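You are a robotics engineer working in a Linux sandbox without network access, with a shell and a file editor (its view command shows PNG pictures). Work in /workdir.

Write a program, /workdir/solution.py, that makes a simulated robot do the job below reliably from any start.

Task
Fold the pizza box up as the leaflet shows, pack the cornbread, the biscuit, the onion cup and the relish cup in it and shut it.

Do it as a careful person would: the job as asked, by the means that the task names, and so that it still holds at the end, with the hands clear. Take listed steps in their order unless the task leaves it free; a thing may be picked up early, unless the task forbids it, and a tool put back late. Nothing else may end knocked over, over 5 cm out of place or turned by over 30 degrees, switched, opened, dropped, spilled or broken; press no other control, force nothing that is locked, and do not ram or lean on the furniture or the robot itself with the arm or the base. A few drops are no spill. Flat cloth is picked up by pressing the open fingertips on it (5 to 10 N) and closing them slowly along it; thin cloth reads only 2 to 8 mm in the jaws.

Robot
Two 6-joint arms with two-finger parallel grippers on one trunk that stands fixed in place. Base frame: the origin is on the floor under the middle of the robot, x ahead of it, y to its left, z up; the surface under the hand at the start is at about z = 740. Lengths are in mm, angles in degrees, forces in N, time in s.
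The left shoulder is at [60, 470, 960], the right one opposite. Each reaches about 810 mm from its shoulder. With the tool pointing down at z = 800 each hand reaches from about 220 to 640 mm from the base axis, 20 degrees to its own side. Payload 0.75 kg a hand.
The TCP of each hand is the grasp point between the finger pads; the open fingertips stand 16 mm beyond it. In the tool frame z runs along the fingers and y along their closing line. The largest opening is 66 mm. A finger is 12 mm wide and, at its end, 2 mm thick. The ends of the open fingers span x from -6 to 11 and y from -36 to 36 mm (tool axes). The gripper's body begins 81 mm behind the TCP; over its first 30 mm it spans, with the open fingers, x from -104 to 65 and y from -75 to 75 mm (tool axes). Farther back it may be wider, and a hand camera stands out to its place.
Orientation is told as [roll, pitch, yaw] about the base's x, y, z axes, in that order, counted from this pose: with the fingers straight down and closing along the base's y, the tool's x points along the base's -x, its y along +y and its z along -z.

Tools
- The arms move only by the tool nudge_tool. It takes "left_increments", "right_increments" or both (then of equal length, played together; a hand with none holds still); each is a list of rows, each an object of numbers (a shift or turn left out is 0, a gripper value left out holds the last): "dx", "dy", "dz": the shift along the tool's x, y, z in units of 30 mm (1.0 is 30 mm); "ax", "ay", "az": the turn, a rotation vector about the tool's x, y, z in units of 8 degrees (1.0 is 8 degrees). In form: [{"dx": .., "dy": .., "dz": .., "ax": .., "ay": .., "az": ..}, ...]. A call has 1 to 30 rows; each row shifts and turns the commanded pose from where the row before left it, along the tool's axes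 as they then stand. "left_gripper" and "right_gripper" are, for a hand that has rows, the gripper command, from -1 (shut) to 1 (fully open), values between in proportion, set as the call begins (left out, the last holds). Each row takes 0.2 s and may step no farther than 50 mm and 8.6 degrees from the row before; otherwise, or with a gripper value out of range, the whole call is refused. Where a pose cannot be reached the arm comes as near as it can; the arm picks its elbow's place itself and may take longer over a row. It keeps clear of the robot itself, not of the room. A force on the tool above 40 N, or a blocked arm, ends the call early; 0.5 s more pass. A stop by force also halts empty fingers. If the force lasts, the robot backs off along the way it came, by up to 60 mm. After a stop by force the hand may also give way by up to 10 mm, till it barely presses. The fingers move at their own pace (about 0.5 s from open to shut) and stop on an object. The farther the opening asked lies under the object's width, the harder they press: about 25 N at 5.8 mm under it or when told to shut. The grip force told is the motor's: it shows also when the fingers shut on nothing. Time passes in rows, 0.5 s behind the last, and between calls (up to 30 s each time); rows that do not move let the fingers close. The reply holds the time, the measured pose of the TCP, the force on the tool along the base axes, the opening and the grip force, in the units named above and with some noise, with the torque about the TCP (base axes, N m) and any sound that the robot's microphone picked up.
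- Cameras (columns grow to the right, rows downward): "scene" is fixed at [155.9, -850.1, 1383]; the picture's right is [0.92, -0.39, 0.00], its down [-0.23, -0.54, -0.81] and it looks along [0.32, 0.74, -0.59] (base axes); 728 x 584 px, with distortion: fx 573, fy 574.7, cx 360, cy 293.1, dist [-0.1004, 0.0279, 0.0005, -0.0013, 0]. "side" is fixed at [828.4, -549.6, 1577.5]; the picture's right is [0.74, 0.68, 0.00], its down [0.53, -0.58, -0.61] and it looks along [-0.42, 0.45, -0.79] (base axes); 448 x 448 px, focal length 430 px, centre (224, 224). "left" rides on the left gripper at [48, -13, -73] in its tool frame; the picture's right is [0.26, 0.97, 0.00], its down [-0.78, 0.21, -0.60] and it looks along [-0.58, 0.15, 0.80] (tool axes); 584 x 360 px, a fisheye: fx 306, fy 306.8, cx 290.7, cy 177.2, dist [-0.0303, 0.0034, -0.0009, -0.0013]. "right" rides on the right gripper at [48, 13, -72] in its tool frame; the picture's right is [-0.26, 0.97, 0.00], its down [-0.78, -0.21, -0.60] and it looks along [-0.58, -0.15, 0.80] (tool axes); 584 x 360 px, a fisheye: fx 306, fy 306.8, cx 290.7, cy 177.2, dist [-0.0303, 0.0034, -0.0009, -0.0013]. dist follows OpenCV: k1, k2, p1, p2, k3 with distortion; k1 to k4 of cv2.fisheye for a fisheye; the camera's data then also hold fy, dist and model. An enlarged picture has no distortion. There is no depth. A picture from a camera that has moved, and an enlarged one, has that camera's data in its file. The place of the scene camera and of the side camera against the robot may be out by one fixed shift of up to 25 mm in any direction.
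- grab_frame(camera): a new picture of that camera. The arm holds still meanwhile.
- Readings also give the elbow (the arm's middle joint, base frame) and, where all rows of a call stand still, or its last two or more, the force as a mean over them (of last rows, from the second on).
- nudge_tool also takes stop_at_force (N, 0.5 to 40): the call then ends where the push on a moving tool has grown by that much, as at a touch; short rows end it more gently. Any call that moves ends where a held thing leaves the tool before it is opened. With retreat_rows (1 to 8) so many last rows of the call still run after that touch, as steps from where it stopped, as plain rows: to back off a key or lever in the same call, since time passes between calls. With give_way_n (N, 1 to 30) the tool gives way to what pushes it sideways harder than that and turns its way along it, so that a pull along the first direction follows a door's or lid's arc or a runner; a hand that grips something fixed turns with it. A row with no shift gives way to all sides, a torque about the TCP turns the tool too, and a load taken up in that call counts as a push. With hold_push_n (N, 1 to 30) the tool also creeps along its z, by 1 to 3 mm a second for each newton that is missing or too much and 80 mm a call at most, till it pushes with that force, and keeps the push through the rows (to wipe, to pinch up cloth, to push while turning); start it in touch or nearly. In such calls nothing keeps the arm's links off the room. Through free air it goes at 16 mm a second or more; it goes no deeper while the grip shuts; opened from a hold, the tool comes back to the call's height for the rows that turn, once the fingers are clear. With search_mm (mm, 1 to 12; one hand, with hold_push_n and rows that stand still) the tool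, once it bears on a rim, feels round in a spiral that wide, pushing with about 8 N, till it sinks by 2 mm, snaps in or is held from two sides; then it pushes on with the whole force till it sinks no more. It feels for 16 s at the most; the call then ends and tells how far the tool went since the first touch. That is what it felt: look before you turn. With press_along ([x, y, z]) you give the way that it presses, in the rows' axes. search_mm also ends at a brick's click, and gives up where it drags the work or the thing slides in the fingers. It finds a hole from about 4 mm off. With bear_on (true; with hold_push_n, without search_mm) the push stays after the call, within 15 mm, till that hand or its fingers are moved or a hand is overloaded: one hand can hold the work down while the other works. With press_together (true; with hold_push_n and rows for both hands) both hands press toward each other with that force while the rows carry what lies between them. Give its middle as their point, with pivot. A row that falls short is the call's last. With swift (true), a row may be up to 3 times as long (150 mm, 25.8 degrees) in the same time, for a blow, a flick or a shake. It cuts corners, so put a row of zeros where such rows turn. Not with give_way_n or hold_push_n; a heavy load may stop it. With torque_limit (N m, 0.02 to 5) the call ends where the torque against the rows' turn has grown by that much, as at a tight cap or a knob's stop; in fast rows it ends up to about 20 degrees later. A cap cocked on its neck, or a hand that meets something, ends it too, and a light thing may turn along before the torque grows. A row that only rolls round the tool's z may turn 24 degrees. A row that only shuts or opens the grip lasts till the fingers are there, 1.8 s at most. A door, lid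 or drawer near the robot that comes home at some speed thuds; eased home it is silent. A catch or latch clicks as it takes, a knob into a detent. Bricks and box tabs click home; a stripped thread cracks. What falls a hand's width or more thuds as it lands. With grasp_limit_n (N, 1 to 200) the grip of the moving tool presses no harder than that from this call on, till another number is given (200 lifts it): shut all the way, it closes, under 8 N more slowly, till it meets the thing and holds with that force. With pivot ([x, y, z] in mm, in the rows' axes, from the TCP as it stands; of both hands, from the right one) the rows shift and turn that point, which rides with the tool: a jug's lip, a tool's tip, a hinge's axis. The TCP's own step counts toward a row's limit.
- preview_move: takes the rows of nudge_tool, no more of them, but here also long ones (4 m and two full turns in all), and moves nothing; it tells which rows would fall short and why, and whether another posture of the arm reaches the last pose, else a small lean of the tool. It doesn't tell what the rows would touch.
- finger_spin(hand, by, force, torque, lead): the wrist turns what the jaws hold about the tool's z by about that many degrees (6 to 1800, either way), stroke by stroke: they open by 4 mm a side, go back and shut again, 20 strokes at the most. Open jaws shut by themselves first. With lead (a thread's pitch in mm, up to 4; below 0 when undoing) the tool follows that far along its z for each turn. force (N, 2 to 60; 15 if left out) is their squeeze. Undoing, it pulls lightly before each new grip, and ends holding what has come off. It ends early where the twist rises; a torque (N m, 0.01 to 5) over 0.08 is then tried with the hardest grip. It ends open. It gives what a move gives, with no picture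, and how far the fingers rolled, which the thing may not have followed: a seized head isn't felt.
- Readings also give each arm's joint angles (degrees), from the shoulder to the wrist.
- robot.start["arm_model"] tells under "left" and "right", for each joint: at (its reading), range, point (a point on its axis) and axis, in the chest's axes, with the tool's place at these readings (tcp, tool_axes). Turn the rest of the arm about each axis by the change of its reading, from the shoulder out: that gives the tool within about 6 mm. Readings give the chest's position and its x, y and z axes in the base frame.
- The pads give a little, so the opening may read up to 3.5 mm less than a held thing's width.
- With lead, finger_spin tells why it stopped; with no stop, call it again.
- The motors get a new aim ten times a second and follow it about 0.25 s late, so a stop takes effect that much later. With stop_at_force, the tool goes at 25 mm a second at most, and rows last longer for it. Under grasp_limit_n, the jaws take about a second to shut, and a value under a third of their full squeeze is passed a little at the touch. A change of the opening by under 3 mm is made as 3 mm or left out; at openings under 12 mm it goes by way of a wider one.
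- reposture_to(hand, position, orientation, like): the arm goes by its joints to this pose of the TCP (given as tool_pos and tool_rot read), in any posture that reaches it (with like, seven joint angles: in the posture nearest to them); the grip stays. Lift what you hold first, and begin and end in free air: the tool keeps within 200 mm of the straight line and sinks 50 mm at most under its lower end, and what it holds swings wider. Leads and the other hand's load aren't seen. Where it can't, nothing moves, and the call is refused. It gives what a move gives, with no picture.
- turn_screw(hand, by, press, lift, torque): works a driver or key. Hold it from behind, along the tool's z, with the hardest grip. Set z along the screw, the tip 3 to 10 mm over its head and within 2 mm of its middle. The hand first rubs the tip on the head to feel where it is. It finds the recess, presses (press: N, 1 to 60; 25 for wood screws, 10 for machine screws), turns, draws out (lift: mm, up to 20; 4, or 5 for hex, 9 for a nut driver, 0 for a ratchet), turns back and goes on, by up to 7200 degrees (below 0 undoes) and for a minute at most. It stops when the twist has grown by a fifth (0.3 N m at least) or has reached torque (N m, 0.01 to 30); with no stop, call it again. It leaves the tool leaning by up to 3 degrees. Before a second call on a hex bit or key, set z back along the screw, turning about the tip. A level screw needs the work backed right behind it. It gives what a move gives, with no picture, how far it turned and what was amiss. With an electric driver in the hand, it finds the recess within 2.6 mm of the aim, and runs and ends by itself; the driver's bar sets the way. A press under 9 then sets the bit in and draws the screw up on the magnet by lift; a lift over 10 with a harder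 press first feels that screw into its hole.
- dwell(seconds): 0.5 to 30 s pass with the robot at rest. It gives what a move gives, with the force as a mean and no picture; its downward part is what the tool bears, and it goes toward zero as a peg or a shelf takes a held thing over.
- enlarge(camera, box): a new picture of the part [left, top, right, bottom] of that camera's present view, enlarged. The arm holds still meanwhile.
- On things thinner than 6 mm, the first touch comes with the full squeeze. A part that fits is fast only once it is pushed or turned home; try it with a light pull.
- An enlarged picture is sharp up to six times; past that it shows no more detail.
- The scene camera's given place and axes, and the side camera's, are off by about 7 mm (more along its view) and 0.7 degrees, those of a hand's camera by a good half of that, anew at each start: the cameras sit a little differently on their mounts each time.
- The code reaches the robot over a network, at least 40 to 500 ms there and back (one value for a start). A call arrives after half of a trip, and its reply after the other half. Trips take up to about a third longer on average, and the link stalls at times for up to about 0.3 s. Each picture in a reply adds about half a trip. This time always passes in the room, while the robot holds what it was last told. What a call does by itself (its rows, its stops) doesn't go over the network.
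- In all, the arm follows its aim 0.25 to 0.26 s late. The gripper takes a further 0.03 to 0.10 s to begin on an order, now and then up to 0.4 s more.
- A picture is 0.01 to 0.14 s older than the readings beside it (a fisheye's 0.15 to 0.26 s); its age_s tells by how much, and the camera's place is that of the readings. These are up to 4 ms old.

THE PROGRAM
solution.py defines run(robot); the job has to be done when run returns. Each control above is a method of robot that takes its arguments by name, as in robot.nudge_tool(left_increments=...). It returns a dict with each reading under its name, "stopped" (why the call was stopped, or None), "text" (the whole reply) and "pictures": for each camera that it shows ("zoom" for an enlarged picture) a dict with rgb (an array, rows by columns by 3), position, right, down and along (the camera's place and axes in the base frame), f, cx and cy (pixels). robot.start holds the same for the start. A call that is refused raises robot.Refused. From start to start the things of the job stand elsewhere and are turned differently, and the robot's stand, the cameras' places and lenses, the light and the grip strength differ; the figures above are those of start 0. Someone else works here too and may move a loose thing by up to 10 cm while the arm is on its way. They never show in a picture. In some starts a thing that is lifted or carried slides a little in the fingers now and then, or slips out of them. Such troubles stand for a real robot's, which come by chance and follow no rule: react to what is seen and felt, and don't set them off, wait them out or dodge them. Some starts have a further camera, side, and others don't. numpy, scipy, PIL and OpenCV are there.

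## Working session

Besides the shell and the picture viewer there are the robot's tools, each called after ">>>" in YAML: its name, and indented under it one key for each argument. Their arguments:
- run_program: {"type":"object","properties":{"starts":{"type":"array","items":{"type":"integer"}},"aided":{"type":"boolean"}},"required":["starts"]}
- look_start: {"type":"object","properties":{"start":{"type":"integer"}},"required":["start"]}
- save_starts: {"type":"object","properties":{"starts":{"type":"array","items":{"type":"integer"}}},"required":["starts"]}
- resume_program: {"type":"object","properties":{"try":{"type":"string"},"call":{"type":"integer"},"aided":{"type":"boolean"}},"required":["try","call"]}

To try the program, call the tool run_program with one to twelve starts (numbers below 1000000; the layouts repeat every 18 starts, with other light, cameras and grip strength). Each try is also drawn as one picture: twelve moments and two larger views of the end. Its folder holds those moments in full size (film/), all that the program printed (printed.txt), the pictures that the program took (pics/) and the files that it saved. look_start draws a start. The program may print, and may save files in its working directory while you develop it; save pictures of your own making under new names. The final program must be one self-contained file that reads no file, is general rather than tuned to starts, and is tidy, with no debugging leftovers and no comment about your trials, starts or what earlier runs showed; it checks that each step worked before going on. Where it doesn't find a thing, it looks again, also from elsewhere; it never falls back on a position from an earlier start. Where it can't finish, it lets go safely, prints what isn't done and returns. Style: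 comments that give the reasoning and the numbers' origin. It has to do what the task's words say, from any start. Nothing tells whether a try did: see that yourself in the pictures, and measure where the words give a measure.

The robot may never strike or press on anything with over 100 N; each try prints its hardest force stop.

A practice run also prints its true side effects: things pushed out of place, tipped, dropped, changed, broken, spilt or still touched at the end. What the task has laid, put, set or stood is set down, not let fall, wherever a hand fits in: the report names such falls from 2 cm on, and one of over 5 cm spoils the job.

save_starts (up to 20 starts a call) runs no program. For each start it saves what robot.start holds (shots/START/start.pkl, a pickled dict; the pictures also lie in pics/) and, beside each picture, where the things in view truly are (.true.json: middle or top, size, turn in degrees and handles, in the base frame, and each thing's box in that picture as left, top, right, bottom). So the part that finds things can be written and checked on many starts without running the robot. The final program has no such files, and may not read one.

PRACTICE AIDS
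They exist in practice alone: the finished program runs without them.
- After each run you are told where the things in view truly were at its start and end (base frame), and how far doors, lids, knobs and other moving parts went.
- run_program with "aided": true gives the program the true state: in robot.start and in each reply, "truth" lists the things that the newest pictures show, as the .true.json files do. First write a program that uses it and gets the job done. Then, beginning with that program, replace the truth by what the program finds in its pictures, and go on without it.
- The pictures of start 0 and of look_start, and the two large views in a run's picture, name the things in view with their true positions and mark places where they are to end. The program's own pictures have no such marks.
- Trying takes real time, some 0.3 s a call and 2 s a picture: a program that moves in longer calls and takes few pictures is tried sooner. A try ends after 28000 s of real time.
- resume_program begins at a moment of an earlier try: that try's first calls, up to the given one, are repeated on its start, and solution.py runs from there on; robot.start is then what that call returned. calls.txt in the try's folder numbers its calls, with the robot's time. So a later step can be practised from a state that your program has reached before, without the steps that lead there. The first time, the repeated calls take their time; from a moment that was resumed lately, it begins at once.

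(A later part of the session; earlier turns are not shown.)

```bash
cd /workdir && cat src/c_vision.py src/e_job.py
```

```text
# --------------------------------------------------------------- box model

# The blank as measured in enlarged pictures.  Box axes: the origin lies under
# the middle of the base, x points away from the robot, y toward the front wall.
CARD = 3.0
HALF_WIDTH, HALF_LENGTH = 91.5, 96.5  # base, crease to crease
WALL, WALL_TOP, LID, WING_HINGE = 53.3, 6.6, 182.0, 86.3
NEAR, FAR, FRONT, BACK = -1, 1, 1, -1
SIDE_NAME = {NEAR: "near", FAR: "far"}
END_NAME = {FRONT: "front", BACK: "back"}

Panel = namedtuple("Panel", "name parent hinge outward outline")


def blank_panels():
    def symmetric(*half):
        return list(half) + [(-x, y) for x, y in half[::-1]]

    panels = [
        Panel("base", None, ZERO, X, symmetric((91.5, -96.7), (91.5, 96.5))),
        Panel("front wall", "base", 96.5 * Y, Y, symmetric((93, 96.5), (93, 149.6))),
        Panel("wall top", "front wall", 149.6 * Y, Y, symmetric((90, 149.6), (90, 156.2))),
        Panel("inner wall", "wall top", 156.2 * Y, Y, symmetric(
            (89.5, 156.2), (86, 208), (69, 208), (65, 210.5), (37, 210.5), (33, 208))),
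        Panel("back wall", "base", -96.7 * Y, -Y, symmetric((93, -150), (93, -96.7))),
        Panel("lid", "back wall", -150 * Y, -Y, symmetric((86.5, -332), (86.5, -150))),
        Panel("lid flap", "lid", -332 * Y, -Y, symmetric((70.5, -378), (83, -332)))]
    for s, side in SIDE_NAME.items():
        def mirrored(points, e=1):
            return [(s * x, e * y) for x, y in points][::s * e]

        panels.append(Panel(side + " side", "base", s * HALF_WIDTH * X, s * X, mirrored(
            [(91.5, -93.5), (145, -93.5), (145, 93.5), (91.5, 93.5)])))
        panels.append(Panel(side + " wing", "lid", s * WING_HINGE * X, s * X, mirrored(
            [(86.5, -328), (133.2, -309), (133.2, -204), (124, -187), (115, -173), (105, -163),
             (98, -158), (86.5, -156)])))
        for e, end in END_NAME.items():
            panels.append(Panel(f"{side} {end} ear", side + " side", e * 93 * Y, e * Y, mirrored(
                [(94, 93.5), (143.5, 93.5), (143.5, 133), (133, 153), (94, 153)], e)))
    return panels


PANELS = blank_panels()
PANEL_INDEX = {panel.name: k for k, panel in enumerate(PANELS)}


def draw_blank():
    """Points every 5 mm round each panel (panel, place, way), and a map of which
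    panel lies where on the blank, in half millimetres from (-200, -400)."""
    owner, places, ways = [], [], []
    chart = np.full((1400, 800), -1, np.int16)
    for k, panel in enumerate(PANELS):
        corners = np.array([(x, y, CARD / 2) for x, y in panel.outline])
        cv2.fillPoly(chart, [np.int32(np.round(2 * (corners[:, :2] + (200, 400))))], k)
        for a, b in zip(corners, np.roll(corners, -1, 0)):
            count = int(norm(b - a) / 5)
            for i in range(count):
                owner.append(k)
                places.append(a + (b - a) * (i + 0.5) / count)
                ways.append(unit(b - a))
    return np.array(owner), np.array(places), np.array(ways), chart


EDGE_OWNER, EDGE_PLACE, EDGE_WAY, BLANK_CHART = draw_blank()


class Box:
    """The box's place (3 numbers), its roll, pitch and yaw, and each crease's angle."""
    SIZE = 5 + len(PANELS)

    def __init__(self, values):
        self.values = np.array(values, float)

    def __getitem__(self, crease):
        return self.values[5 + PANEL_INDEX[crease]]

    def __setitem__(self, crease, angle):
        self.values[5 + PANEL_INDEX[crease]] = angle

    @property
    def origin(self):
        return self.values[:3]

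    @property
    def axes(self):
        return turn(UP, self.values[5]) @ turn(Y, self.values[4]) @ turn(X, self.values[3])

    def at(self, *point):
        return self.origin + self.axes @ vec(*point)

    def placed(self):
        """For each panel the turn and shift that take the flat blank to where it is."""
        turns, shifts = [self.axes], [self.origin]
        for panel in PANELS[1:]:
            k, hinge = PANEL_INDEX[panel.parent], panel.hinge + UP * CARD / 2
            fold = turn((panel.outward[1], -panel.outward[0], 0), self[panel.name])
            turns.append(turns[k] @ fold)
            shifts.append(shifts[k] + turns[k] @ (hinge - fold @ hinge))
        return np.array(turns), np.array(shifts)

    def points(self, owner, flat):
        turns, shifts = self.placed()
        return np.einsum("nij,nj->ni", turns[owner], flat) + shifts[owner]

    def first_hit(self, eye, targets):
        """Distance to the first panel on each line of sight, and that panel's index."""
        rays, hits = unit(targets - eye), []
        for k, (axes, shift) in enumerate(zip(*self.placed())):
            start, ways = (eye - shift) @ axes, rays @ axes
            reach = (CARD / 2 - start[2]) / (ways[:, 2] + 1e-12)
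            cell = np.clip(2 * (start[:2] + ways[:, :2] * reach[:, None] + (200, 400)) + 0.5,
                           0, (799, 1399)).astype(int)
            hit = (BLANK_CHART[cell[:, 1], cell[:, 0]] == k) & (reach > 0)
            hits.append(np.where(hit, reach, np.inf))
        return np.min(hits, 0), np.argmin(hits, 0)


# ------------------------------------------------------------------ seeing

# The contour of the box as one camera sees it: for each point its panel, its place
# on the blank and in the room, the way out of the card, and whether it is part of
# the outline (True) or has more card behind it.
Contour = namedtuple("Contour", "owner flat points outward outline")


def sample(image, pixels):
    """The image's values at rows of pixels."""
    pixels = np.float32(pixels)
    return cv2.remap(image, pixels, None, cv2.INTER_LINEAR) if pixels.size else pixels[..., 0]


class View:
    """A fresh picture with its camera."""

    def __init__(self, rig, camera):
        rig.call("grab_frame", camera=camera)
        self.camera, self.picture = camera, rig.reply["pictures"][camera]
        self.place = vec(*self.picture["position"])
        self.axes = np.array([self.picture[k] for k in ("right", "down", "along")], float).T
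        self.arm, self.jitter = rig.arms.get(camera), np.zeros(7)
        if self.arm:
            tcp, axes = self.arm.read_pose()
            self.joints = self.arm.read_joints()
            self.place, self.axes = axes.T @ (self.place - tcp), axes.T @ self.axes
        self.hulls = [hull for arm in rig.arms.values()
                      for hull in arm.hulls()[:2 if arm is self.arm else None]]
        rgb = cv2.GaussianBlur(np.float32(self.picture["rgb"]), (0, 0), 0.8) + 10
        self.shade = np.log(rgb.mean(-1))
        # Card is redder than the board, or, where it glares white, brighter.
        self.kraft = np.log(rgb[..., 0]) - 0.7 * np.log(rgb[..., 2])

    def corrected(self, error, jitter):
        """The camera's true place and axes, given the errors of its mount (6 numbers)
        and its arm (12 more), and this one picture's own."""
        place, axes = self.place + error[:3], turn(error[3:6]) @ self.axes
        if self.arm:
            tcp, tool = forward(self.camera,
                                self.joints + self.arm.joint_error(self.joints, error[6:]))
            place, axes = tcp + tool @ place, tool @ axes
        return place + jitter[:3], turn(jitter[3:6]) @ axes

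    def settle(self, pose):
        """Take this pose for the camera, and mask what the robot covers in the picture."""
        self.pose = pose
        clear = np.zeros(self.shade.shape, np.uint8)
        clear[4:-4, 4:-4] = 1
        for hull in self.hulls:
            share = np.linspace(0, 0.5, 5)[:, None, None, None]  # a fisheye bends straight edges
            points = (hull * share + hull[:, None] * (1 - share)).reshape(-1, 3)
            points = points[unit(points - pose[0]) @ pose[1][:, 2] > 0.25]
            if len(points) > 2:
                cv2.fillConvexPoly(clear, cv2.convexHull(np.int32(self.project(points))), 0)
        self.clear = np.float32(clear)

    def project(self, points, pose=None):
        place, axes = pose or self.pose
        x, y, z = np.moveaxis((points - place) @ axes, -1, 0)
        lens, off_axis = self.picture, np.hypot(x, y) + 1e-9
        k = lens.get("dist")
        if lens.get("model") == "fisheye":
            angle = np.minimum(np.arctan2(off_axis, z), 1.45)
            scale = angle * np.polyval([k[3], k[2], k[1], k[0], 1], angle ** 2) / off_axis
            x, y = x * scale, y * scale
        else:
            z = np.maximum(z, off_axis / 2)  # keeps what is far out of view, out of view
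            x, y = x / z, y / z
            if k is not None:
                r2 = x * x + y * y
                scale = np.polyval([k[4], k[1], k[0], 1], r2)
                x, y = (x * scale + 2 * k[2] * x * y + k[3] * (r2 + 2 * x * x),
                        y * scale + 2 * k[3] * x * y + k[2] * (r2 + 2 * y * y))
        return np.stack([lens["f"] * x + lens["cx"],
                         lens.get("fy", lens["f"]) * y + lens["cy"]], -1)

    def contour(self, box):
        eye, (turns, _) = self.pose[0], box.placed()
        points = box.points(EDGE_OWNER, EDGE_PLACE)
        along = np.einsum("nij,nj->ni", turns[EDGE_OWNER], EDGE_WAY)
        normal = turns[EDGE_OWNER, :, 2]
        across = np.cross(along, unit(points - eye))
        outward = unit(across) * np.sign(dot(across, np.cross(along, normal)))[:, None]
        # Of a cut edge's two rims, the contour is the one farther out in the picture.
        rim = np.sign(dot(outward, normal))[:, None] * CARD / 2
        points = points + rim * normal
        distance = norm(points - eye)
        beyond, behind = box.first_hit(eye, points + 2.5 * outward)
        hidden = np.minimum(beyond, box.first_hit(eye, points - 2.5 * outward)[0] + 8) < distance - 6
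        runs_on = (beyond < distance + 12) & (np.abs(dot(turns[behind, :, 2], normal)) > cos(25))
        keep = (~hidden & ~runs_on & (norm(across) > 0.25)
                & (sample(self.clear, self.project(points[None]))[0] > 0.99))
        return Contour(EDGE_OWNER[keep], (EDGE_PLACE + rim * UP)[keep], points[keep],
                       outward[keep], np.isinf(beyond[keep]))

    def edges(self, contour, reach):
        """The picture's edge for each contour point, sought within about `reach` mm.

        Gives its pixel, its normal, how far off it lies and how clear it is (0 to 1)."""
        pixels = self.project(contour.points)
        normal = self.project(contour.points + contour.outward) - pixels
        radius = np.clip(reach * norm(normal), 1.5, 40)[:, None]
        normal = unit(normal)
        span = int(2 * radius.max(initial=1)) + 4
        offsets = np.arange(-span, span + 1.0)
        line = pixels[:, None] + normal[:, None] * offsets[:, None]
        kraft, shade, clear = (sample(m, line) for m in (self.kraft, self.shade, self.clear))
        # Against the board, kraft falls by about 0.5; between panels only the shade changes.
        fall, change = kraft[:, :-2] - kraft[:, 2:], np.abs(shade[:, :-2] - shade[:, 2:])
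        slope = np.where(contour.outline[:, None], fall / 0.2 + change / 1.2, change / 0.25)
        before, here, after, offsets = slope[:, :-2], slope[:, 1:-1], slope[:, 2:], offsets[2:-2]
        strength = np.tanh(here) * (here > np.maximum(before, after)) * (clear[:, 4:] > 0.99)
        best = (np.arange(len(pixels)),
                np.argmax(strength * np.exp(-0.5 * (offsets / radius) ** 2), 1))
        off = offsets[best[1]] + np.clip(
            (after - before)[best] / (4 * here - 2 * before - 2 * after + 1e-6)[best], -0.5, 0.5)
        clarity = np.clip(strength[best] - 0.1, 0, 1) * (np.abs(off) < 2 * radius[:, 0])
        return pixels + normal * off[:, None], normal, off / radius[:, 0], clarity

    def contrast(self, contour, moves, margin):
        """How card-like it is just inside the outline and how unlike just outside,
        summed, for each of several (turn, shifts) of the whole contour."""
        points, out = contour.points[contour.outline][::3], contour.outward[contour.outline][::3]
        scores = []
        for axes, shifts in moves:
            pair = [self.project((points + side * margin * out) @ axes.T + shifts[:, None])
                    for side in (-1, 1)]
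            step = np.clip(sample(self.kraft, pair[0]) - sample(self.kraft, pair[1]), -0.4, 0.4)
            scores.append((step * sample(self.clear, pair[0]) * sample(self.clear, pair[1])).sum(1))
        return np.array(scores) / 0.4


# How far things may be from what is told (one standard deviation, mm and degrees).
FIXED_MOUNT = vec(15, 15, 15, 0.8, 0.8, 0.8)
HAND_MOUNT = vec(4, 4, 4, 0.4, 0.4, 0.4)
ARM_MISREADING = vec(1, 1, 1, 2.5, 2.5, 2.5, 0, 0.15, 0.2, 0.5, 0.5, 0)
# What no calibration explains in a single picture: its pose, and blur's
# widening of the card (pixels).
JITTER = {True: vec(0.6, 0.6, 0.6, 0.12, 0.12, 0.12, 0.5),
          False: vec(0.3, 0.3, 0.3, 0.01, 0.01, 0.01, 0.5)}


class Eyes:
    """Fits the box model, and at first the cameras' and arms' errors, to pictures."""

    def __init__(self, rig):
        self.rig = rig
        self.errors = {camera: np.zeros(6) for camera in rig.fixed_cameras}
        self.errors.update({hand: np.zeros(18) for hand in rig.arms})

    def view(self, camera):
        view = View(self.rig, camera)
        view.settle(view.corrected(self.errors[camera], np.zeros(6)))
        return view

    def search(self, views, box, reach, yaw_reach, pitch):
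        """The box, slid and turned on a grid to where its outline stands out best."""
        grid = np.arange(-reach, reach + 1.0, pitch)
        shifts = np.array([(x, y, 0) for x in grid for y in grid])
        yaws = np.arange(-yaw_reach, yaw_reach + 0.1, pitch / 3)
        moves = [(turn(UP, a), box.origin - turn(UP, a) @ box.origin + shifts) for a in yaws]
        scores = sum(view.contrast(view.contour(box), moves, pitch) for view in views)
        i, j = np.unravel_index(scores.argmax(), scores.shape)
        found = Box(box.values)
        found.values[[0, 1, 2, 5]] += np.r_[shifts[j], yaws[i]]
        return found, scores.max()

    def agreement(self, views, box):
        """For each panel, how much of its contour lies on edges, and how much is in view."""
        met, seen = np.zeros((2, len(PANELS)))
        for view in views:
            contour = view.contour(box)
            _, _, off, clarity = view.edges(contour, 1.5)
            np.add.at(met, contour.owner, np.minimum(1, 3 * clarity) * np.exp(-0.5 * off ** 2))
            np.add.at(seen, contour.owner, 1)
        return met, seen

    def fit(self, views, box, doubt, reaches, calibrate=False):
        """Draw the model's contours onto the pictures' edges, seeking ever nearer.

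        `doubt` is the standard deviation of each of the box's values beforehand; the
        fitted box comes back with what is left of it."""
        parts = {"box": (box.values, doubt)}
        for camera, error in self.errors.items():
            spread = np.r_[HAND_MOUNT, ARM_MISREADING] if camera in SHOULDER else FIXED_MOUNT
            parts[camera] = error, spread * calibrate
        parts.update({view: (np.zeros(7), JITTER[bool(view.arm)]) for view in views})
        prior, spread = (np.concatenate(column) for column in zip(*parts.values()))
        slots = dict(zip(parts, np.split(np.arange(len(prior)),
                                         np.cumsum([len(p) for p, _ in parts.values()]))))
        x, free = prior.copy(), np.flatnonzero(spread)
        for view in views:
            x[slots[view]] = view.jitter

        def pose(view, x):
            return view.corrected(x[slots[view.camera]], x[slots[view]])

        for reach in reaches:
            slopes, misses, weights, scales = [], [], [], []
            for view in views:
                view.settle(pose(view, x))
                contour = view.contour(Box(x[slots["box"]]))
                pixels, normal, _, clarity = view.edges(contour, reach)

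                def miss(x):
                    points = Box(x[slots["box"]]).points(contour.owner, contour.flat)
                    return (dot(view.project(points, pose(view, x)) - pixels, normal)
                            + x[slots[view][6]] * contour.outline)

                misses.append(miss(x))
                slope = np.zeros((len(pixels), len(x)))
                for k in np.r_[slots["box"], slots[view.camera], slots[view]]:
                    if spread[k]:
                        slope[:, k] = (miss(x + 0.01 * (np.arange(len(x)) == k)) - misses[-1]) / 0.01
                slopes.append(slope[:, free] * spread[free])
                # Edges between panels are too many to tell apart from afar.
                weights.append(clarity * (contour.outline | (reach <= 4)))
                size = norm(view.project(contour.points + contour.outward)
                            - view.project(contour.points))
                scales.append(np.maximum(0.7, 0.4 * reach * size))
            slope, miss, weight, scale = map(np.concatenate, (slopes, misses, weights, scales))
            start = now = (x - prior)[free] / spread[free]
            for _ in range(6):  # reweighting (Cauchy) sheds the edges of other things
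                left = miss + slope @ (now - start)
                pull = slope.T * weight / (scale ** 2 + left ** 2)
                firmness = pull @ slope + np.eye(len(free))
                now = now - np.linalg.solve(firmness, pull @ left + now)
            x[free] = prior[free] + now * spread[free]
        for view in views:
            view.settle(pose(view, x))
        if calibrate:
            self.errors = {camera: x[slots[camera]] for camera in self.errors}
        spread[free] *= np.sqrt(np.diag(np.linalg.inv(firmness)))
        return Box(x[slots["box"]]), Box(spread[slots["box"]])


# ----------------------------------------------------------------- the job

DOWN = tool_axes(-UP, Y)

# Where each hand looks at the blank from: its tip in box axes, then its turn about
# the vertical and its tilts about y and x.  They span the postures of the work.
CALIBRATION_POSES = {
    "right": [(-60, -330, 170, 80, 0, 10), (0, -380, 150, 90, 0, 35), (-110, -250, 130, 90, -40, 0),
              (-130, -200, 150, 10, 0, 0), (-20, -200, 180, 70, 0, -25), (40, -260, 140, 90, 35, 0),
              (50, -120, 150, 140, 0, 0), (30, -60, 150, 90, 35, 5), (0, -120, 120, 80, 0, 20),
              (-110, -60, 140, 90, -40, 0), (-120, -20, 160, -20, 0, 5), (-60, 0, 160, 60, 0, 0),
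              (-20, -260, 90, 30, 10, -10), (-80, -180, 80, 110, -10, 0)],
    "left": [(-60, 260, 170, -80, 0, -10), (0, 300, 130, -90, 0, -35), (20, 260, 150, -90, 25, -10),
             (40, 230, 150, -130, 0, -10), (-20, 150, 150, -60, -10, -17), (-130, 170, 130, -90, -25, -15),
             (-140, 170, 150, -10, 0, -10), (-150, 180, 140, 0, -20, 0), (-90, 260, 130, 0, 0, -45),
             (-40, 250, 220, -70, 0, 15), (-60, 200, 90, -50, 0, -10), (-100, 150, 170, 10, 10, 15),
             (20, 230, 100, -80, 0, 0), (-60, 330, 200, -40, 10, -30)]}


class Job:
    def __init__(self, robot):
        self.rig = Rig(robot)
        self.left, self.right = self.rig.arms["left"], self.rig.arms["right"]
        self.eyes = Eyes(self.rig)
        self.box = None

    def find_blank(self):
        middle = Box(np.r_[450, -100, 752, np.zeros(Box.SIZE - 3)])
        views = [self.eyes.view(camera) for camera in self.rig.fixed_cameras]
        box, _ = max((self.eyes.search([view], middle, 225, 20, 15) for view in views),
                     key=lambda found: found[1])
        return box, views

    def stand_aside(self, arm):
        point = vec(300, SHOULDER[arm.name][1], 1000)
        arm.travel(Aim(point, DOWN), OPEN)

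    def calibrate(self):
        for arm in (self.left, self.right):
            self.stand_aside(arm)
        box, views = self.find_blank()
        for arm in (self.left, self.right):
            for x, y, z, spin, about_y, about_x in CALIBRATION_POSES[arm.name]:
                aim = Aim(vec(425 + x, y - 110, 752 + z), turn(Y, about_y) @ turn(UP, spin) @ DOWN)
                arm.travel(arm.lean(aim, X, about_x))
                self.rig.wait(0.5)
                views.append(self.eyes.view(arm.name))
            self.stand_aside(arm)
        for view in views:
            view.jitter[:3] = box.origin - self.eyes.search([view], box, 60, 0, 10)[0].origin
        doubt = np.r_[30, 30, 3, 0, 0, 5, np.zeros(Box.SIZE - 6)]
        self.box, _ = self.eyes.fit(views, box, doubt, (15, 15, 8, 4, 2, 1.5), calibrate=True)
        for arm in (self.left, self.right):
            arm.misreading = self.eyes.errors[arm.name][6:]

    def stages(self):
        return [("calibrate", self.calibrate)]
```

```bash
cd /workdir && cat dev/lib0.py
```

```text
import numpy as np, cv2, pickle
from scipy.spatial.transform import Rotation as Ro
A=lambda *v: np.array(v,float)
R0=np.diag([-1.,1,-1])
UP=A(0,0,1)
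def rot(r): return Ro.from_euler('xyz',r,degrees=True).as_matrix()@R0
def unit(v): v=np.asarray(v,float); return v/np.linalg.norm(v)
def turn(ax,deg): return Ro.from_rotvec(unit(ax)*np.radians(deg)).as_matrix()
def frame(z,y):
    z=unit(z); y=np.asarray(y,float); y=unit(y-z*(y@z)); return np.stack([np.cross(y,z),y,z],1)
SH={'left':A(60,470,960),'right':A(60,-470,960)}
L1,L2,L3=305.9,300.,199.7
LO=np.radians([-175,-104+11.2,2-11.2+0,-175,-105,-175]);HI=np.radians([175,70+11.2,178,175,126,175])
def Rz(a): c,s=np.cos(a),np.sin(a); return np.array([[c,-s,0],[s,c,0],[0,0,1]])
def Ry(a): c,s=np.cos(a),np.sin(a); return np.array([[c,0,s],[0,1,0],[-s,0,c]])
def fk(side,q):
    R=Rz(q[0])@Ry(q[1]); p=SH[side]+R[:,2]*L1
    R=R@Ry(q[2]); p=p+R[:,2]*L2
    R=R@Rz(q[3])@Ry(q[4])@Rz(q[5])
    return p+R[:,2]*L3,R
def ik(side,p,R):
    w=p-R[:,2]*L3-SH[side]; d=np.linalg.norm(w)
    c=(d*d-L1*L1-L2*L2)/(2*L1*L2)
    e=np.arccos(np.clip(c,-1,1))
    a=np.arctan2(w[1],w[0]); s=np.arctan2(np.hypot(w[0],w[1]),w[2])-np.arctan2(L2*np.sin(e),L1+L2*np.cos(e))
    M=(Rz(a)@Ry(s+e)).T@R
    return A(a,s,e,np.arctan2(M[1,2],M[0,2]),np.arccos(np.clip(M[2,2],-1,1)),np.arctan2(M[2,1],-M[2,0]))
def project(pic,P):
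    P=np.asarray(P,float); R=np.array([pic['right'],pic['down'],pic['along']],float)
    q=(P-np.asarray(pic['position'],float))@R.T
    z=np.maximum(q[...,2],1e-6); x=q[...,0]/z; y=q[...,1]/z
    d=pic.get('dist')
    if d is not None and pic.get('model')=='fisheye':
        r=np.hypot(q[...,0],q[...,1])+1e-9; t=np.arctan2(r,q[...,2]); t2=t*t
        td=t*(1+t2*(d[0]+t2*(d[1]+t2*(d[2]+t2*d[3])))); x=q[...,0]/r*td; y=q[...,1]/r*td
    elif d is not None:
        r2=x*x+y*y; k=1+r2*(d[0]+r2*(d[1]+r2*d[4]))
        x,y=x*k+2*d[2]*x*y+d[3]*(r2+2*x*x),y*k+d[2]*(r2+2*y*y)+2*d[3]*x*y
    return np.stack([pic['f']*x+pic['cx'],pic.get('fy',pic['f'])*y+pic['cy']],-1)
def sag(side,q,F=None,at=None):
    R=Rz(q[0]);ax=[UP,R[:,1]];pt=[SH[side],SH[side]];R=R@Ry(q[1]);p=SH[side]+R[:,2]*L1;ax.append(R[:,1]);pt.append(p);el=p
    R=R@Ry(q[2]);p=p+R[:,2]*L2;ax.append(R[:,2]);pt.append(p);R=R@Rz(q[3]);ax.append(R[:,1]);pt.append(p);R=R@Ry(q[4]);ax.append(R[:,2]);pt.append(p);R=R@Rz(q[5])
    ms=[(1,.8,(SH[side]+el)/2),(2,.75,(el+p)/2),(5,.8,p+R@A(-6,0,100))]
    tau=np.array([sum(m*9.81e-3*ax[j]@np.cross(c-pt[j],-UP) for k,m,c in ms if k>=j) for j in range(6)])
    if F is not None: return np.cross(ax,at-np.array(pt))@F/1000/KP
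    return np.radians(tau*[0,.12,.17,.5,.5,0])
KP=A(150,265,227,20,45,10)
FRIC=np.radians([.12,.65,.5,.12,.1,.25])
OFF={'left':np.radians([-0.8,0.4,-0.9,2.2,0.7,-1.7]),'right':np.radians([0.4,-0.3,0.3,-0.8,-0.7,-0.8])}
TIP=A(2,0,16)
def FING(sg,w=66): return A(2,sg*(w/2+1),16)
np.set_printoptions(precision=1,suppress=True,linewidth=200)
SHORT={'right side':'ns','left side':'fs','right front ear':'nfe','left front ear':'ffe','right back ear':'nbe','left back ear':'fbe','front wall':'fw','wall top':'wt','inner wall':'iw','back wall':'bw','lid':'lid','right lid wing':'nw','left lid wing':'fwg','lid flap':'lf'}
class Bot:
    def __init__(s,robot,cmd=None):
        s.robot=robot; s.r=robot.start; s.log=[]; s.cams=dict(robot.start.get('pictures',{})); s.n=0
        s.cmd={h:fk(h,s.q(h)-sag(h,s.q(h))) for h in SH}; s.want={h:s.pose(h) for h in SH}; s.lead={h:np.zeros(6) for h in SH}; s.force={h:(np.zeros(3),TIP) for h in SH}
    def q(s,h): return ik(h,np.array(s.r[h+'_tool_pos']),rot(s.r[h+'_tool_rot']))
    def pose(s,h): return fk(h,s.q(h)+OFF[h])
    def aim(s,h,g,G,F=None,pt=TIP):
        if F is not None: s.force[h]=(F,pt)
        q=ik(h,g,G); dq=q-ik(h,*s.want[h]); s.want[h]=(g,G)
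        if q[2]<.15 or q[1]>1.40 or q[4]>2.18 or q[4]<.1 or abs(q[5])>3: print('  LIMIT',h,np.degrees(q))
        s.lead[h]=np.clip(s.lead[h]+dq*4,-FRIC,FRIC)
        return fk(h,q-OFF[h]-sag(h,q)+s.lead[h]+sag(h,q,s.force[h][0],g+G@s.force[h][1]))
    def box(s):
        t=s.truth()['pizza box']; s.C=np.r_[t['centre'][:2],752.]; s.B=Rz(np.radians(t['yaw']+180)); return lambda *p: s.C+s.B@A(*p)
    def tip(s,h,pt=TIP): p,R=s.pose(h); return p+R@pt
    def line(s,h,goals,pt=TIP,step=25,ang=6):
        p,R=s.want[h]; p=p+R@pt; out=[]
        for g,G in goals:
            G=R if G is None else G; g=np.asarray(g,float)
            v=Ro.from_matrix(R.T@G).as_rotvec()
            n=int(max(1,np.ceil(np.linalg.norm(g-p)/step),np.ceil(np.degrees(np.linalg.norm(v))/ang)))
            for k in range(1,n+1):
                Rk=R@Ro.from_rotvec(v*k/n).as_matrix(); out.append((p+(g-p)*k/n-Rk@pt,Rk))
            p,R=g,G
        return out
    def play(s,paths,grip={},**kw):
        n=max(len(v) for v in paths.values())
        for k0 in range(0,n,30):
            args=dict(kw)
            for h,path in paths.items():
                rows=[]; p,R=s.cmd[h]
                for k in range(k0,min(n,k0+30)):
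                    g,G=s.aim(h,*path[min(k,len(path)-1)])
                    d=R.T@(g-p)/30; a=np.degrees(Ro.from_matrix(R.T@G).as_rotvec())/8
                    rows.append(dict(zip(('dx','dy','dz','ax','ay','az'),map(float,np.r_[d,a])))); p,R=g,G
                s.cmd[h]=(p,R); args[h+'_increments']=rows
                if h in grip: args[h+'_gripper']=float(np.clip(grip[h]/33-1,-1,1))
            s.r=s.robot.nudge_tool(**args); s.n+=1
            s.log.append(dict(n=s.n,paths={h:v[k0:k0+30] for h,v in paths.items()},cmd=dict(s.cmd),st=pickle.dumps((s.cmd,s.want,s.lead,s.force)),r={k:v for k,v in s.r.items() if k!='pictures'}))
            ex=[l for l in s.r['text'].split('\n') if not l.startswith(('clock','left_','right_','chest','stop')) and 'allow a turn' not in l]
            if s.r['stopped'] or ex or 'sound' in s.r: print('  !!',s.n,s.r['stopped'],ex,s.r.get('sound'))
            if s.r['stopped'] and 'left the tool' in s.r['stopped']:
                k=k0+int(s.r['stopped'].split('row ')[1].split()[0])-1
                for h in SH: s.cmd[h]=(np.array(s.r[h+'_tool_pos']),rot(s.r[h+'_tool_rot']))
                return s.play({h:(paths[h][k:] or paths[h][-1:]) if h in paths else [s.want[h]] for h in SH},grip,**kw)
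            if s.r['stopped'] or any('out of reach' in l for l in ex): raise RuntimeError('stopped')
        return s.r
    def go(s,h,g,G=None,pt=TIP,step=25,grip=None,**kw):
        goals=[(g,G)]
        if G is not None and np.trace(G.T@s.want[h][1])<1:
            m,M=fk(h,(ik(h,*s.want[h])+ik(h,g-G@pt,G))/2);goals.insert(0,((s.want[h][0]+s.want[h][1]@pt+g)/2,M))
        return s.play({h:s.line(h,goals,pt,step)},{} if grip is None else {h:grip},**kw)
    def press(s,h,F,pt=TIP,n=4):
        F0=s.force[h][0]; return s.play({h:[s.want[h]+(F0+(F-F0)*(k+1)/n,pt) for k in range(n)]})
    def dq(s,h): return np.round(np.degrees(s.q(h)+OFF[h]-ik(h,*s.want[h])),2)
    def grip(s,h,w,n=3,**kw): return s.play({h:[s.want[h]]*n},{h:w},**kw)
    def grab(s,c):
        r=s.robot.grab_frame(camera=c); s.n+=1; s.cams[c]=r['pictures'][c]; s.last=r
        s.log.append(dict(n=s.n,pic=c,r={k:v for k,v in s.r.items() if k!='pictures'},truth=r.get('truth')))
        return r['pictures'][c]
    def zoom(s,c,P,size):
        if c not in s.cams: s.grab(c)
        pic=s.cams[c]; u,v=project(pic,P); h=size/2*pic['f']/np.linalg.norm(P-pic['position']); H,W=pic['rgb'].shape[:2]
        r=s.robot.enlarge(camera=c,box=[int(max(0,u-h)),int(max(0,v-h*H/W)),int(min(W,u+h)),int(min(H,v+h*H/W))]); s.n+=1; s.last=r
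        return r['pictures']['zoom']
    def truth(s,r=None):
        return {t['name'].replace('pizza box ',''):t for t in (r or s.r).get('truth',[])}
    def show(s,tag,h=None,pt=TIP,r=None):
        T=s.truth(r); b=T.get('pizza box',{})
        o=f"{s.n} {tag} box {b.get('centre')} {b.get('yaw')} t{b.get('tilt')} "+' '.join(f"{SHORT.get(k,k)}={t['now']:.0f}" for k,t in T.items() if abs(t.get('now',0))>0.5)
        if h: 
            p,R=s.want[h]; o+=f" | tip {(s.tip(h,pt)-s.C)@s.B} lag {s.tip(h,pt)-p-R@pt} F {np.array(s.r[h+'_contact_force'])} o {s.r[h+'_opening']}"
        print(o)
    def end(s):
        pickle.dump(s.log,open('log.pkl','wb')); print('\n'*3000)
def run(robot):
    import traceback
    global BOT
    BOT=b=Bot(robot)
    if 'STATE' in globals(): b.cmd,b.want,b.lead,b.force=pickle.loads(STATE); b.n=CALL
    try: main(b)
    except RuntimeError: b.show('abort'); b.grab('side'); b.grab('scene')
    except Exception: traceback.print_exc(); print(traceback.format_exc())
    b.end()
def radial(h,P,tilt):
    d=unit((P-SH[h])*[1,1,0]);t=np.radians(tilt);return frame(d*np.sin(t)-UP*np.cos(t),np.cross(UP,d))
cs=lambda a:np.cos(np.radians(a)); sn=lambda a:np.sin(np.radians(a))

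def hold(b,x,y,F=16,tilt=30,h='left',w=66,az=None):
    W=b.box();P=W(x,y,3)
    b.go(h,P+UP*70,radial(h,P if az is None else SH[h]+A(cs(az),sn(az),0),tilt),grip=w)
    b.go(h,P+UP*10,step=12);b.go(h,P+UP*4,step=2);b.press(h,-UP*F)
def unhold(b,up=40,h='left'):
    b.press(h,0*UP);p,R=b.want[h];b.go(h,p+R@TIP+UP*up)
def dwell(b,t):
    while t>0:
        b.r=b.robot.dwell(seconds=min(t,30));b.n+=1;t-=30
        ex=[l for l in b.r['text'].split('\n') if not l.startswith(('clock','left_','right_','chest','stop')) and 'allow a turn' not in l]
        if ex: print('  !!',b.n,ex,[k for k in b.r if not k.startswith(('left','right','chest'))])
X,Y=A(1,0,0),A(0,1,0)
def okq(h,P,R,pt):
    q=np.degrees(ik(h,P-R@pt,R));return q[1]<77 and q[2]>22 and 12<q[4]<122 and abs(q[5])<170 and abs(q[3])<170
def lean(h,Ps,R,pt,axis=X,a0=0):
    for a in sorted(range(-56,57,2),key=lambda a:abs(a-a0)):
        Q=turn(axis,a)@R
        if all(okq(h,P,Q,pt) for P in Ps): return Q
    print('NO LEAN',h,Ps);raise RuntimeError
def across(b,h): return frame(-UP,b.B@X*(1 if h=='left' else -1))
def fing(R,d,w=66,back=0): return A(2,np.sign(R[:,1]@d)*(w/2+.096*back),16-back)
def xlean(b,h,Ps,r,pt,a0=0):
    T=turn(b.B@Y,-r);return lean(h,Ps,T@across(b,h),pt,T@b.B@X,a0)
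def settle(b,h,pt,n=2,lim=12):
    p,R=b.want[h];g=p+R@pt;c=g.copy()
    for k in range(n):
        c+=g-b.tip(h,pt);c=g+(c-g)*min(1,lim/np.linalg.norm(c-g));b.go(h,c,pt=pt,step=3)
def park(b,h,z=150):
    p,R=b.want[h];t=p+R@TIP;t[2]=max(t[2],752+z);P=A(330,230 if h=='left' else -430,752+z+40)
    b.play({h:b.line(h,[(t,None),(P,radial(h,P,0))],step=35,ang=7)})

def drag(b,h,x,y,goal,n=3):
    W=b.box();P=W(x,y,4);b.go(h,P+UP*80,frame(-UP,Y) if h=='right' else radial(h,P,25),grip=66);b.go(h,P,step=10);b.press(h,-UP*10)
    for k in range(n):
        d=np.r_[goal-np.array(b.truth()['pizza box']['centre'][:2]),0]
        if np.linalg.norm(d)<3: break
        p,R=b.want[h];b.go(h,p+R@TIP+d*1.15,step=6);b.show('drag',h)
    unhold(b,60,h)
def roll(b):
    W=b.box();h='right';L='left';y=65;f=fing(across(b,L),-X)
    u=lambda a:A(-cs(a),0,sn(a))
    def arc(t):
        k=min(1,t/25);return W(*(A(91.5,y,1.5)+183*u(t)+(43.5-12*k)*u(1.18*t)+(8.5-7*k)*u(1.18*t-90)))
    G=lambda t:xlean(b,L,[arc(t)],np.interp(t,[4,12],[13,25]),f,np.interp(t,[0,62],[-18,-26]))
    b.go(h,W(102,-50,60),frame(A(-sn(10),0,-cs(10)),b.B@Y));b.go(h,W(102,-50,10),step=12);b.go(h,W(102,-50,4),step=2);b.press(h,-UP*18);W=b.box()
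    b.go(L,W(-153,y,60),G(0),f);b.go(L,W(-153,y,-5),pt=f,step=10);b.go(L,W(-135,y,-6),pt=f,step=5);b.show('under',L,f)
    b.play({L:b.line(L,[(arc(t),G(t)) for t in np.r_[1:6,6:55:2]],f,10)});b.show('rolled',L,f)
    p,R=b.want[L];g=p+R@f
    for w in (44,22,0): b.play({L:b.line(L,[(g,None)],fing(R,-X,w),4)},{L:w})
    dwell(b,2);b.show('pinched',L)
    b.press(h,0*UP);b.go(h,W(135,-50,50),step=8);b.go(h,W(130,-150,130));b.show('unpinned',L)
    b.go(L,W(-91.5,y,38),xlean(b,L,[W(-91.5,y,38)],0,TIP,-20),step=12);dwell(b,2);b.show('down',L)
    b.go(L,W(-113,y,32),xlean(b,L,[W(-113,y,32)],25,TIP,-20),step=8);b.grip(L,66);b.go(L,W(-113,y+40,120));b.show('free')
    W=b.box();b.go(h,W(0,-143,80),across(b,h));b.go(h,W(0,-143,4),step=8);b.press(h,-UP*8);dwell(b,3);unhold(b,90,h);b.show('flat');b.grab('side')
def side(b,s,a0):
    h='right';y=-62;yt=14 if s<0 else 3;W=b.box()
    G=lambda a,t=0:turn(b.B@Y,s*(90-a))@turn(b.B@X,t)@across(b,h)
    at=lambda a,r=31:W(s*(91.5+r*cs(a)),y,1.5+r*sn(a))
    f=fing(G(90),s*X,66,22);P=at(a0,53.5)+s*b.B@X*17;P[2]=max(P[2],752+25)
    b.go(h,P+UP*70,G(80,yt),f,grip=66)
    hold(b,-s*10,70,18,38);W=b.box()
    b.go(h,P,pt=f,step=8);b.show('astride',h,f)
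    b.play({h:b.line(h,[(at(a,53.5),G(max(a,80),yt)) for a in np.linspace(a0,93,12)],f,6)});b.show('upright',h,f)
    for w in (44,22,0): b.go(h,at(90),G(90,yt),fing(G(90),s*X,w),4,w)
    b.show('pinch',h);unhold(b,30);b.go('left',W(-20,130,100))
    b.play({h:b.line(h,[(at(a),G(a,yt)) for a in range(95,141,5)])});dwell(b,3);b.show('over',h);print(b.dq(h))
    b.play({h:b.line(h,[(at(a),G(a,yt)) for a in range(134,79,-6)])});b.grip(h,50);b.go(h,at(80)+UP*70);b.show('set',h)
def ear(b,s,e,ang):
    W=b.box();h='right';d0=-1 if e*s>0 else 1
    def at(a):
        d=b.B@A(-s*sn(a),e*cs(a),0)
        return W(s*94,e*93,30+5*min(1,a/7)+2*sn(a))+42*d,frame(-UP,np.cross(UP,d*e*d0))
    P,R=at(0)
    b.go(h,P+UP*55,R,grip=40);b.go(h,P,step=10);b.grip(h,0);b.show('pinch',h)
    b.play({h:b.line(h,[at(a) for a in np.linspace(0,70,11)[1:]],ang=8)});b.show('ear half',h)
    b.play({h:b.line(h,[at(a) for a in np.linspace(70,ang,13)[1:]],ang=8)});dwell(b,3);b.show('ear',h);print(b.dq(h),b.r['right_torque'])
    b.play({h:b.line(h,[at(a) for a in np.linspace(ang,85,10)[1:]],ang=8)});b.grip(h,30);b.go(h,at(85)[0]+UP*55);b.show('ear set')
def chain(a,t,r):
    return A(0,96.5+53.1*cs(a)+6.6*cs(a+t/2)+r*cs(a+t),1.5+53.1*sn(a)+6.6*sn(a+t/2)+r*sn(a+t))
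def front1(b,goal=A(385,-120)):
    W=b.box();h='right';L='left';C0,B0=b.C,b.B
    P=A(-91.5-31*cs(80),15,1.5+31*sn(80));R=turn(Y,-10)@frame(-UP,-X)
    b.go(h,W(*P)+UP*70,B0@R,grip=40);b.go(h,W(*P),step=10);b.grip(h,0);b.show('pinch',h)
    def pose(k,m):
        T=turn(X,14*k)@turn(Y,-3*k);o=A(0,-96,0);B=Ro.from_rotvec(Ro.from_matrix(B0).as_rotvec()*(1-m)).as_matrix();C=C0+(np.r_[goal,752]-C0)*m
        return C+B@(o+T@(P-o)+UP*20*k),B@T@R
    b.play({h:b.line(h,[pose(1,0),pose(1,1)],step=8)});b.show('lifted',h);b.zoom('scene',W(0,150,40),400);print(b.truth(b.last).get('inner wall'))
    b.C=np.r_[goal,752];b.B=np.eye(3);W=lambda *p:b.C+A(*p)
    G=lambda t,l=0:turn(X,-t)@turn(Y,-l)@frame(-UP,Y)
    b.go(L,W(0,250,115),G(60),grip=66);b.go(L,W(0,180,78),step=8);b.grip(L,0);b.show('took',L);b.zoom('scene',W(0,150,40),400)
    b.play({h:b.line(h,[pose(k,1) for k in np.linspace(1,0,11)[1:]]),L:b.line(L,[(W(0,180,78)*k+(1-k)*W(*chain(28,21,30)),G(60*k+41*(1-k))) for k in np.linspace(1,0,11)[1:]])});b.show('lowered',L)
    b.grip(h,40);b.go(h,pose(0,1)[0]+UP*60);b.show('let go',L)
def rhold(b,x=15,y=-42,F=22):
    W=b.box();h='right';b.go(h,W(x,y,90),turn(b.B@X,28)@across(b,h),grip=44);b.go(h,W(x,y,13),step=12);b.go(h,W(x,y,7),step=2);b.press(h,-UP*F)
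def front2(b):
    L='left';rhold(b,F=24);W=b.box()
    G=lambda t:b.B@turn(X,-t)@turn(Y,-np.interp(t,[0,30],[23,0]))@frame(-UP,Y)
    def to(tag,p,q,n=6):
        b.play({L:[(W(*chain(a,t,30))-G(90-a-t)@TIP,G(90-a-t),-F*b.B@A(0,cs(a),sn(a)),TIP) for a,t,F in np.linspace(p,q,n+1)[1:]]});b.show(tag,L)
    K=[(28,21,0),(35,14,0),(60,14,0),(84,14,4),(76,26,13),(62,43,13),(45,65,13),(20,95,10)]
    for k in range(len(K)-1): to('c%d'%k,K[k],K[k+1])
    dwell(b,3);b.show('z')
    K=[K[-1],(25,75,0),(45,52,0),(38,52,0)]
    for k in range(len(K)-1): to('r%d'%k,K[k],K[k+1])
    b.grip(L,30);b.go(L,W(*chain(38,52,80)));b.show('set',L)
def front3(b):
    L='left';W=b.box();b.grab('side');T=b.truth(b.last);a0=T['front wall']['now'];t0=T['inner wall']['now']+T['wall top']['now'];x=-48;r=43
    G=lambda t:b.B@turn(X,-t)@turn(Y,-np.interp(t,[0,25],[29,0]))@frame(-UP,Y)
    f=lambda w=58:fing(G(0),-Y,w)
    def at(a,t,o=2.5):
        k=min(t,85);return W(x,96.5+53.1*cs(a)+6.6*cs(a+k)+r*cs(a+t)+o*sn(a+t),1.5+53.1*sn(a)+6.6*sn(a+k)+r*sn(a+t)-o*cs(a+t))
    b.go(L,at(a0,t0,15)+UP*40,G(32),f(),grip=58);b.go(L,at(a0,t0,15),pt=f(),step=10)
    def to(tag,p,q,n=8,w=48):
        b.play({L:[(at(a,t)-G(g)@f(max(w,9)),G(g),A(0,fy,fz),f(w)) for a,t,g,fy,fz in np.linspace(p,q,n+1)[1:]]},{L:w});b.show(tag,L,f(w))
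    K=[(a0,t0,32,0,0),(82,80,5,-3,-1),(81,102,0,2,-7),(78,122,0,3,-8),(85,140,0,3,-7),(89,152,0,2,-5),(90,165,0,0,-4),(90,180,0,0,-4)]
    for k,(n,w) in enumerate(((20,58),(8,58),(8,58),(8,48),(6,36),(6,22),(4,0))):
        to('p%d'%k,K[k],K[k+1],n,w)
        if k==2:
            for j in range(12):
                dwell(b,8)
                if b.tip(L,f())[2]<752+48: break
            b.show('sunk',L,f())
    for j in range(8):
        dwell(b,4);b.show('wait',L);print(b.r.get('sound'))
        if b.r['left_opening']<10: break
    b.press(L,0*UP);b.grip(L,50);b.show('open',L);b.go(L,W(-78,95,90));b.show('free',L);b.zoom('side',W(0,100,40),300);b.show('z',r=b.last)
def chord(b,O,d,th,d0=42,tag=''):
    h='right';ax=np.cross(UP,d);R=turn(b.B@X,-12)@across(b,h);G=lambda t:turn(ax,t)@R;f=lambda w:fing(R,d,w)
    P=O+d*d0+UP*5;T=48
    we=(d0*sn(th)+2.5*cs(th)+1.5)/sn(T+180-th)
    jgo(b,h,P-d*33+UP*80,G(0),66);b.go(h,P+UP*6,G(0),f(66),10);b.go(h,P,None,f(66),2);b.press(h,-UP*9,f(66));b.show(tag+' down',h,f(66))
    K=[(66,10,9),(58,22,9),(50,34,9),(42,44,9),(34,T,10),(26,T,11),(20,T,12),(we,T,13)]
    def to(k0,k1):
        b.play({h:[(P-G(t)@f(k1[0]),G(t),-UP*F,f(k1[0])) for w,t,F in np.linspace(k0,k1,5)[1:]]},{h:k1[0]})
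    k0=(66,0,9)
    for k in K: to(k0,k);k0=k;b.show(tag+' w%d'%k[0],h,f(b.r['right_opening']))
    dwell(b,7);b.show(tag+' max',h,f(b.r['right_opening']));b.zoom('side',P,250)
    for k in K[-2::-2]: to(k0,k);k0=k
    b.press(h,0*UP);b.go(h,P+UP*80-d*5,G(0),f(66));b.show(tag+' set')
def ang(b,tag='',names=('front wall','wall top','inner wall'),cam='side'):
    T=b.truth()
    if not all(k in T for k in names): b.grab(cam);T={**T,**b.truth(b.last)}
    v=[T[k]['now'] if k in T else np.nan for k in names];o=''
    if names[0]=='front wall':
        a,k,t=np.cumsum(np.nan_to_num(v,nan=89.8));o='tab y %.2f z %.2f'%(96.5+53.1*cs(a)+6.6*cs(k)+53.9*cs(t),1.5+53.1*sn(a)+6.6*sn(k)+53.9*sn(t))
    print(b.n,tag,b.r['clock'],v,o,b.r['left_opening'],b.r['left_contact_force'])
def clamp(b,x=-25):
    W=b.box();L='left';R=b.B@turn(Y,-8)@frame(-UP,Y)
    b.go(L,W(x-10,93,85),R,grip=50);b.go(L,W(x,93,22),step=10);b.grip(L,0);b.show('clamp',L)
    o=W(0,98,0);P=W(x,93,22);ax=b.B@X
    return lambda p:(o+turn(ax,-p)@(P-o),turn(ax,-p)@R)
def bend(b,O,c,u,n,r,al,top,tag):
    h='right'
    def at(t,sg,back=0):
        d=u*cs(t)+n*sn(t);z=-(d*sn(al)+c*cs(al));return O+d*r-z*back,frame(z,sg*(n*cs(t)-u*sn(t)))
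    sg=min((1,-1),key=lambda s:max(abs(ik(h,at(t,s)[0],at(t,s)[1])[5]) for t in range(0,top,10)))
    P,R=at(0,sg,55);jgo(b,h,P+n*50,R,66);b.go(h,P,R);b.go(h,at(0,sg)[0],step=10);b.grip(h,0);b.show(tag+' pinch',h)
    b.play({h:b.line(h,[at(t,sg) for t in np.linspace(0,top,26)[1:]])});dwell(b,7);b.zoom('side',O,300);b.grab('side');b.show(tag+' max',h,r=b.last)
    b.play({h:b.line(h,[at(t,sg) for t in np.linspace(top,.6*top,10)[1:]])});b.grip(h,40);P,R=at(.6*top,sg,90);b.go(h,P+n*50);b.grab('side');b.show(tag+' set',r=b.last)
def jgo(b,h,P,R,w):
    q0=ik(h,*b.want[h]);q1=ik(h,P-R@TIP,R);P0=b.want[h][0]+b.want[h][1]@TIP
    b.play({h:b.line(h,[(P0+(P-P0)*k,fk(h,q0+(q1-q0)*k)[1]) for k in np.linspace(0,1,7)[1:]],ang=7)},{h:w})
def lidpt(b,l,s,o=0,x=0): return A(x,-96.7-53.3*cs(b)-s*cs(b+l)-o*sn(b+l),1.5+53.3*sn(b)+s*sn(b+l)-o*cs(b+l))
def look(b,tag,h=None): b.grab('side');b.show(tag,h,r=b.last)
def raiselid(b):
    W=b.box();h='right'
    def at(a,back=0):
        k=np.interp(a,[0,20,95,115],[0,0,10,25]);g=min(a+80,122);d=A(0,-cs(a+80),sn(a+80))
        return W(*(lidpt(a-k,k,182,0,-30)+d*(22+back))),b.B@frame(A(0,cs(g),-sn(g)),A(0,sn(g),cs(g)))
    jgo(b,h,*at(0,70),44);b.go(h,at(0)[0],step=10);b.grip(h,0)
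    b.play({h:b.line(h,[at(a) for a in np.linspace(0,42,11)[1:]])})
    f=lambda w:A(2,-w/2+1,16)
    b.play({h:[(at(a)[0]-at(a)[1]@f(w),at(a)[1]) for a,w in ((44,14),(47,26),(50,30))]},{h:30})
    b.play({h:b.line(h,[at(a) for a in np.linspace(50,112,15)[1:]],f(30))});dwell(b,6);look(b,'raised',h);print(b.truth(b.last).get('lid'))
    b.play({h:b.line(h,[at(a) for a in np.linspace(112,38,16)[1:]],f(30))});b.go(h,at(38,50)[0]);look(b,'rest');print(b.truth(b.last).get('lid'))
def shut(b):
    W=b.box();h='right';L='left';S=125
    def at(a,l,e,o=0): return W(*lidpt(a,l,S,1.5+5*abs(cs(a+l-e))+o,32)),turn(b.B@X,90-e)@across(b,h)
    def to(p,q,n): b.play({h:b.line(h,[at(*k) for k in np.linspace(p,q,n+1)[1:]])})
    p,Q=b.want[L];P0=p+Q@TIP;o=W(0,98,0);pose=lambda a:(o+turn(b.B@X,-a)@(P0-o),turn(b.B@X,-a)@Q)
    P,R=at(21,0,13);b.go(h,W(0,-340,150));jgo(b,h,W(32,-380,130),R,66);b.go(h,P-R[:,2]*110)
    b.play({L:b.line(L,[pose(a) for a in np.linspace(0,24,9)[1:]])});b.go(h,P);look(b,'behind',h)
    b.play({L:b.line(L,[pose(a) for a in np.linspace(24,0,9)[1:]])});look(b,'lowered',h)
    to((21,0,13),(48,0,13),7);to((48,0,13),(85,7,40),12);look(b,'up',h);to((85,7,40),(91,28,50),8);look(b,'62',h)
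    b.press(L,0*UP);b.grip(L,40);b.go(L,W(-30,100,72),turn(b.B@X,-12)@b.want[L][1],step=10)
    RL=turn(b.B@X,-35)@across(b,L);jgo(b,L,W(-32,160,90),RL,66);look(b,'let go',h)
    to((91,28,50),(90,45,55),8);look(b,'45',h);to((90,45,55),(90,70,60),10);look(b,'20',h);b.zoom('side',W(0,0,60),400)
    W=b.box();f=A(7,0,16)
    b.go(L,W(-32,125,62),pt=f);b.go(L,W(-32,81,62),pt=f,step=4);look(b,'tuck',L);b.zoom('side',W(0,0,60),400)
    b.play({h:b.line(h,[at(90,l,60) for l in np.linspace(70,82,13)[1:]]),L:b.line(L,[(W(-32,y,62),None) for y in np.interp(range(12),[6,11],[81,87])],f)});look(b,'in',h)
    b.go(L,W(-32,160,90),pt=f);to((90,82,60),(90,90,60),8);b.press(h,-UP*10);dwell(b,8);look(b,'shut',h)
    unhold(b,100,h);park(b,h);park(b,L)
    for k in range(3): ang(b,'',('back wall','lid','lid flap'));dwell(b,30)
    b.zoom('side',W(0,0,30),350);b.zoom('scene',W(0,0,30),350)
```

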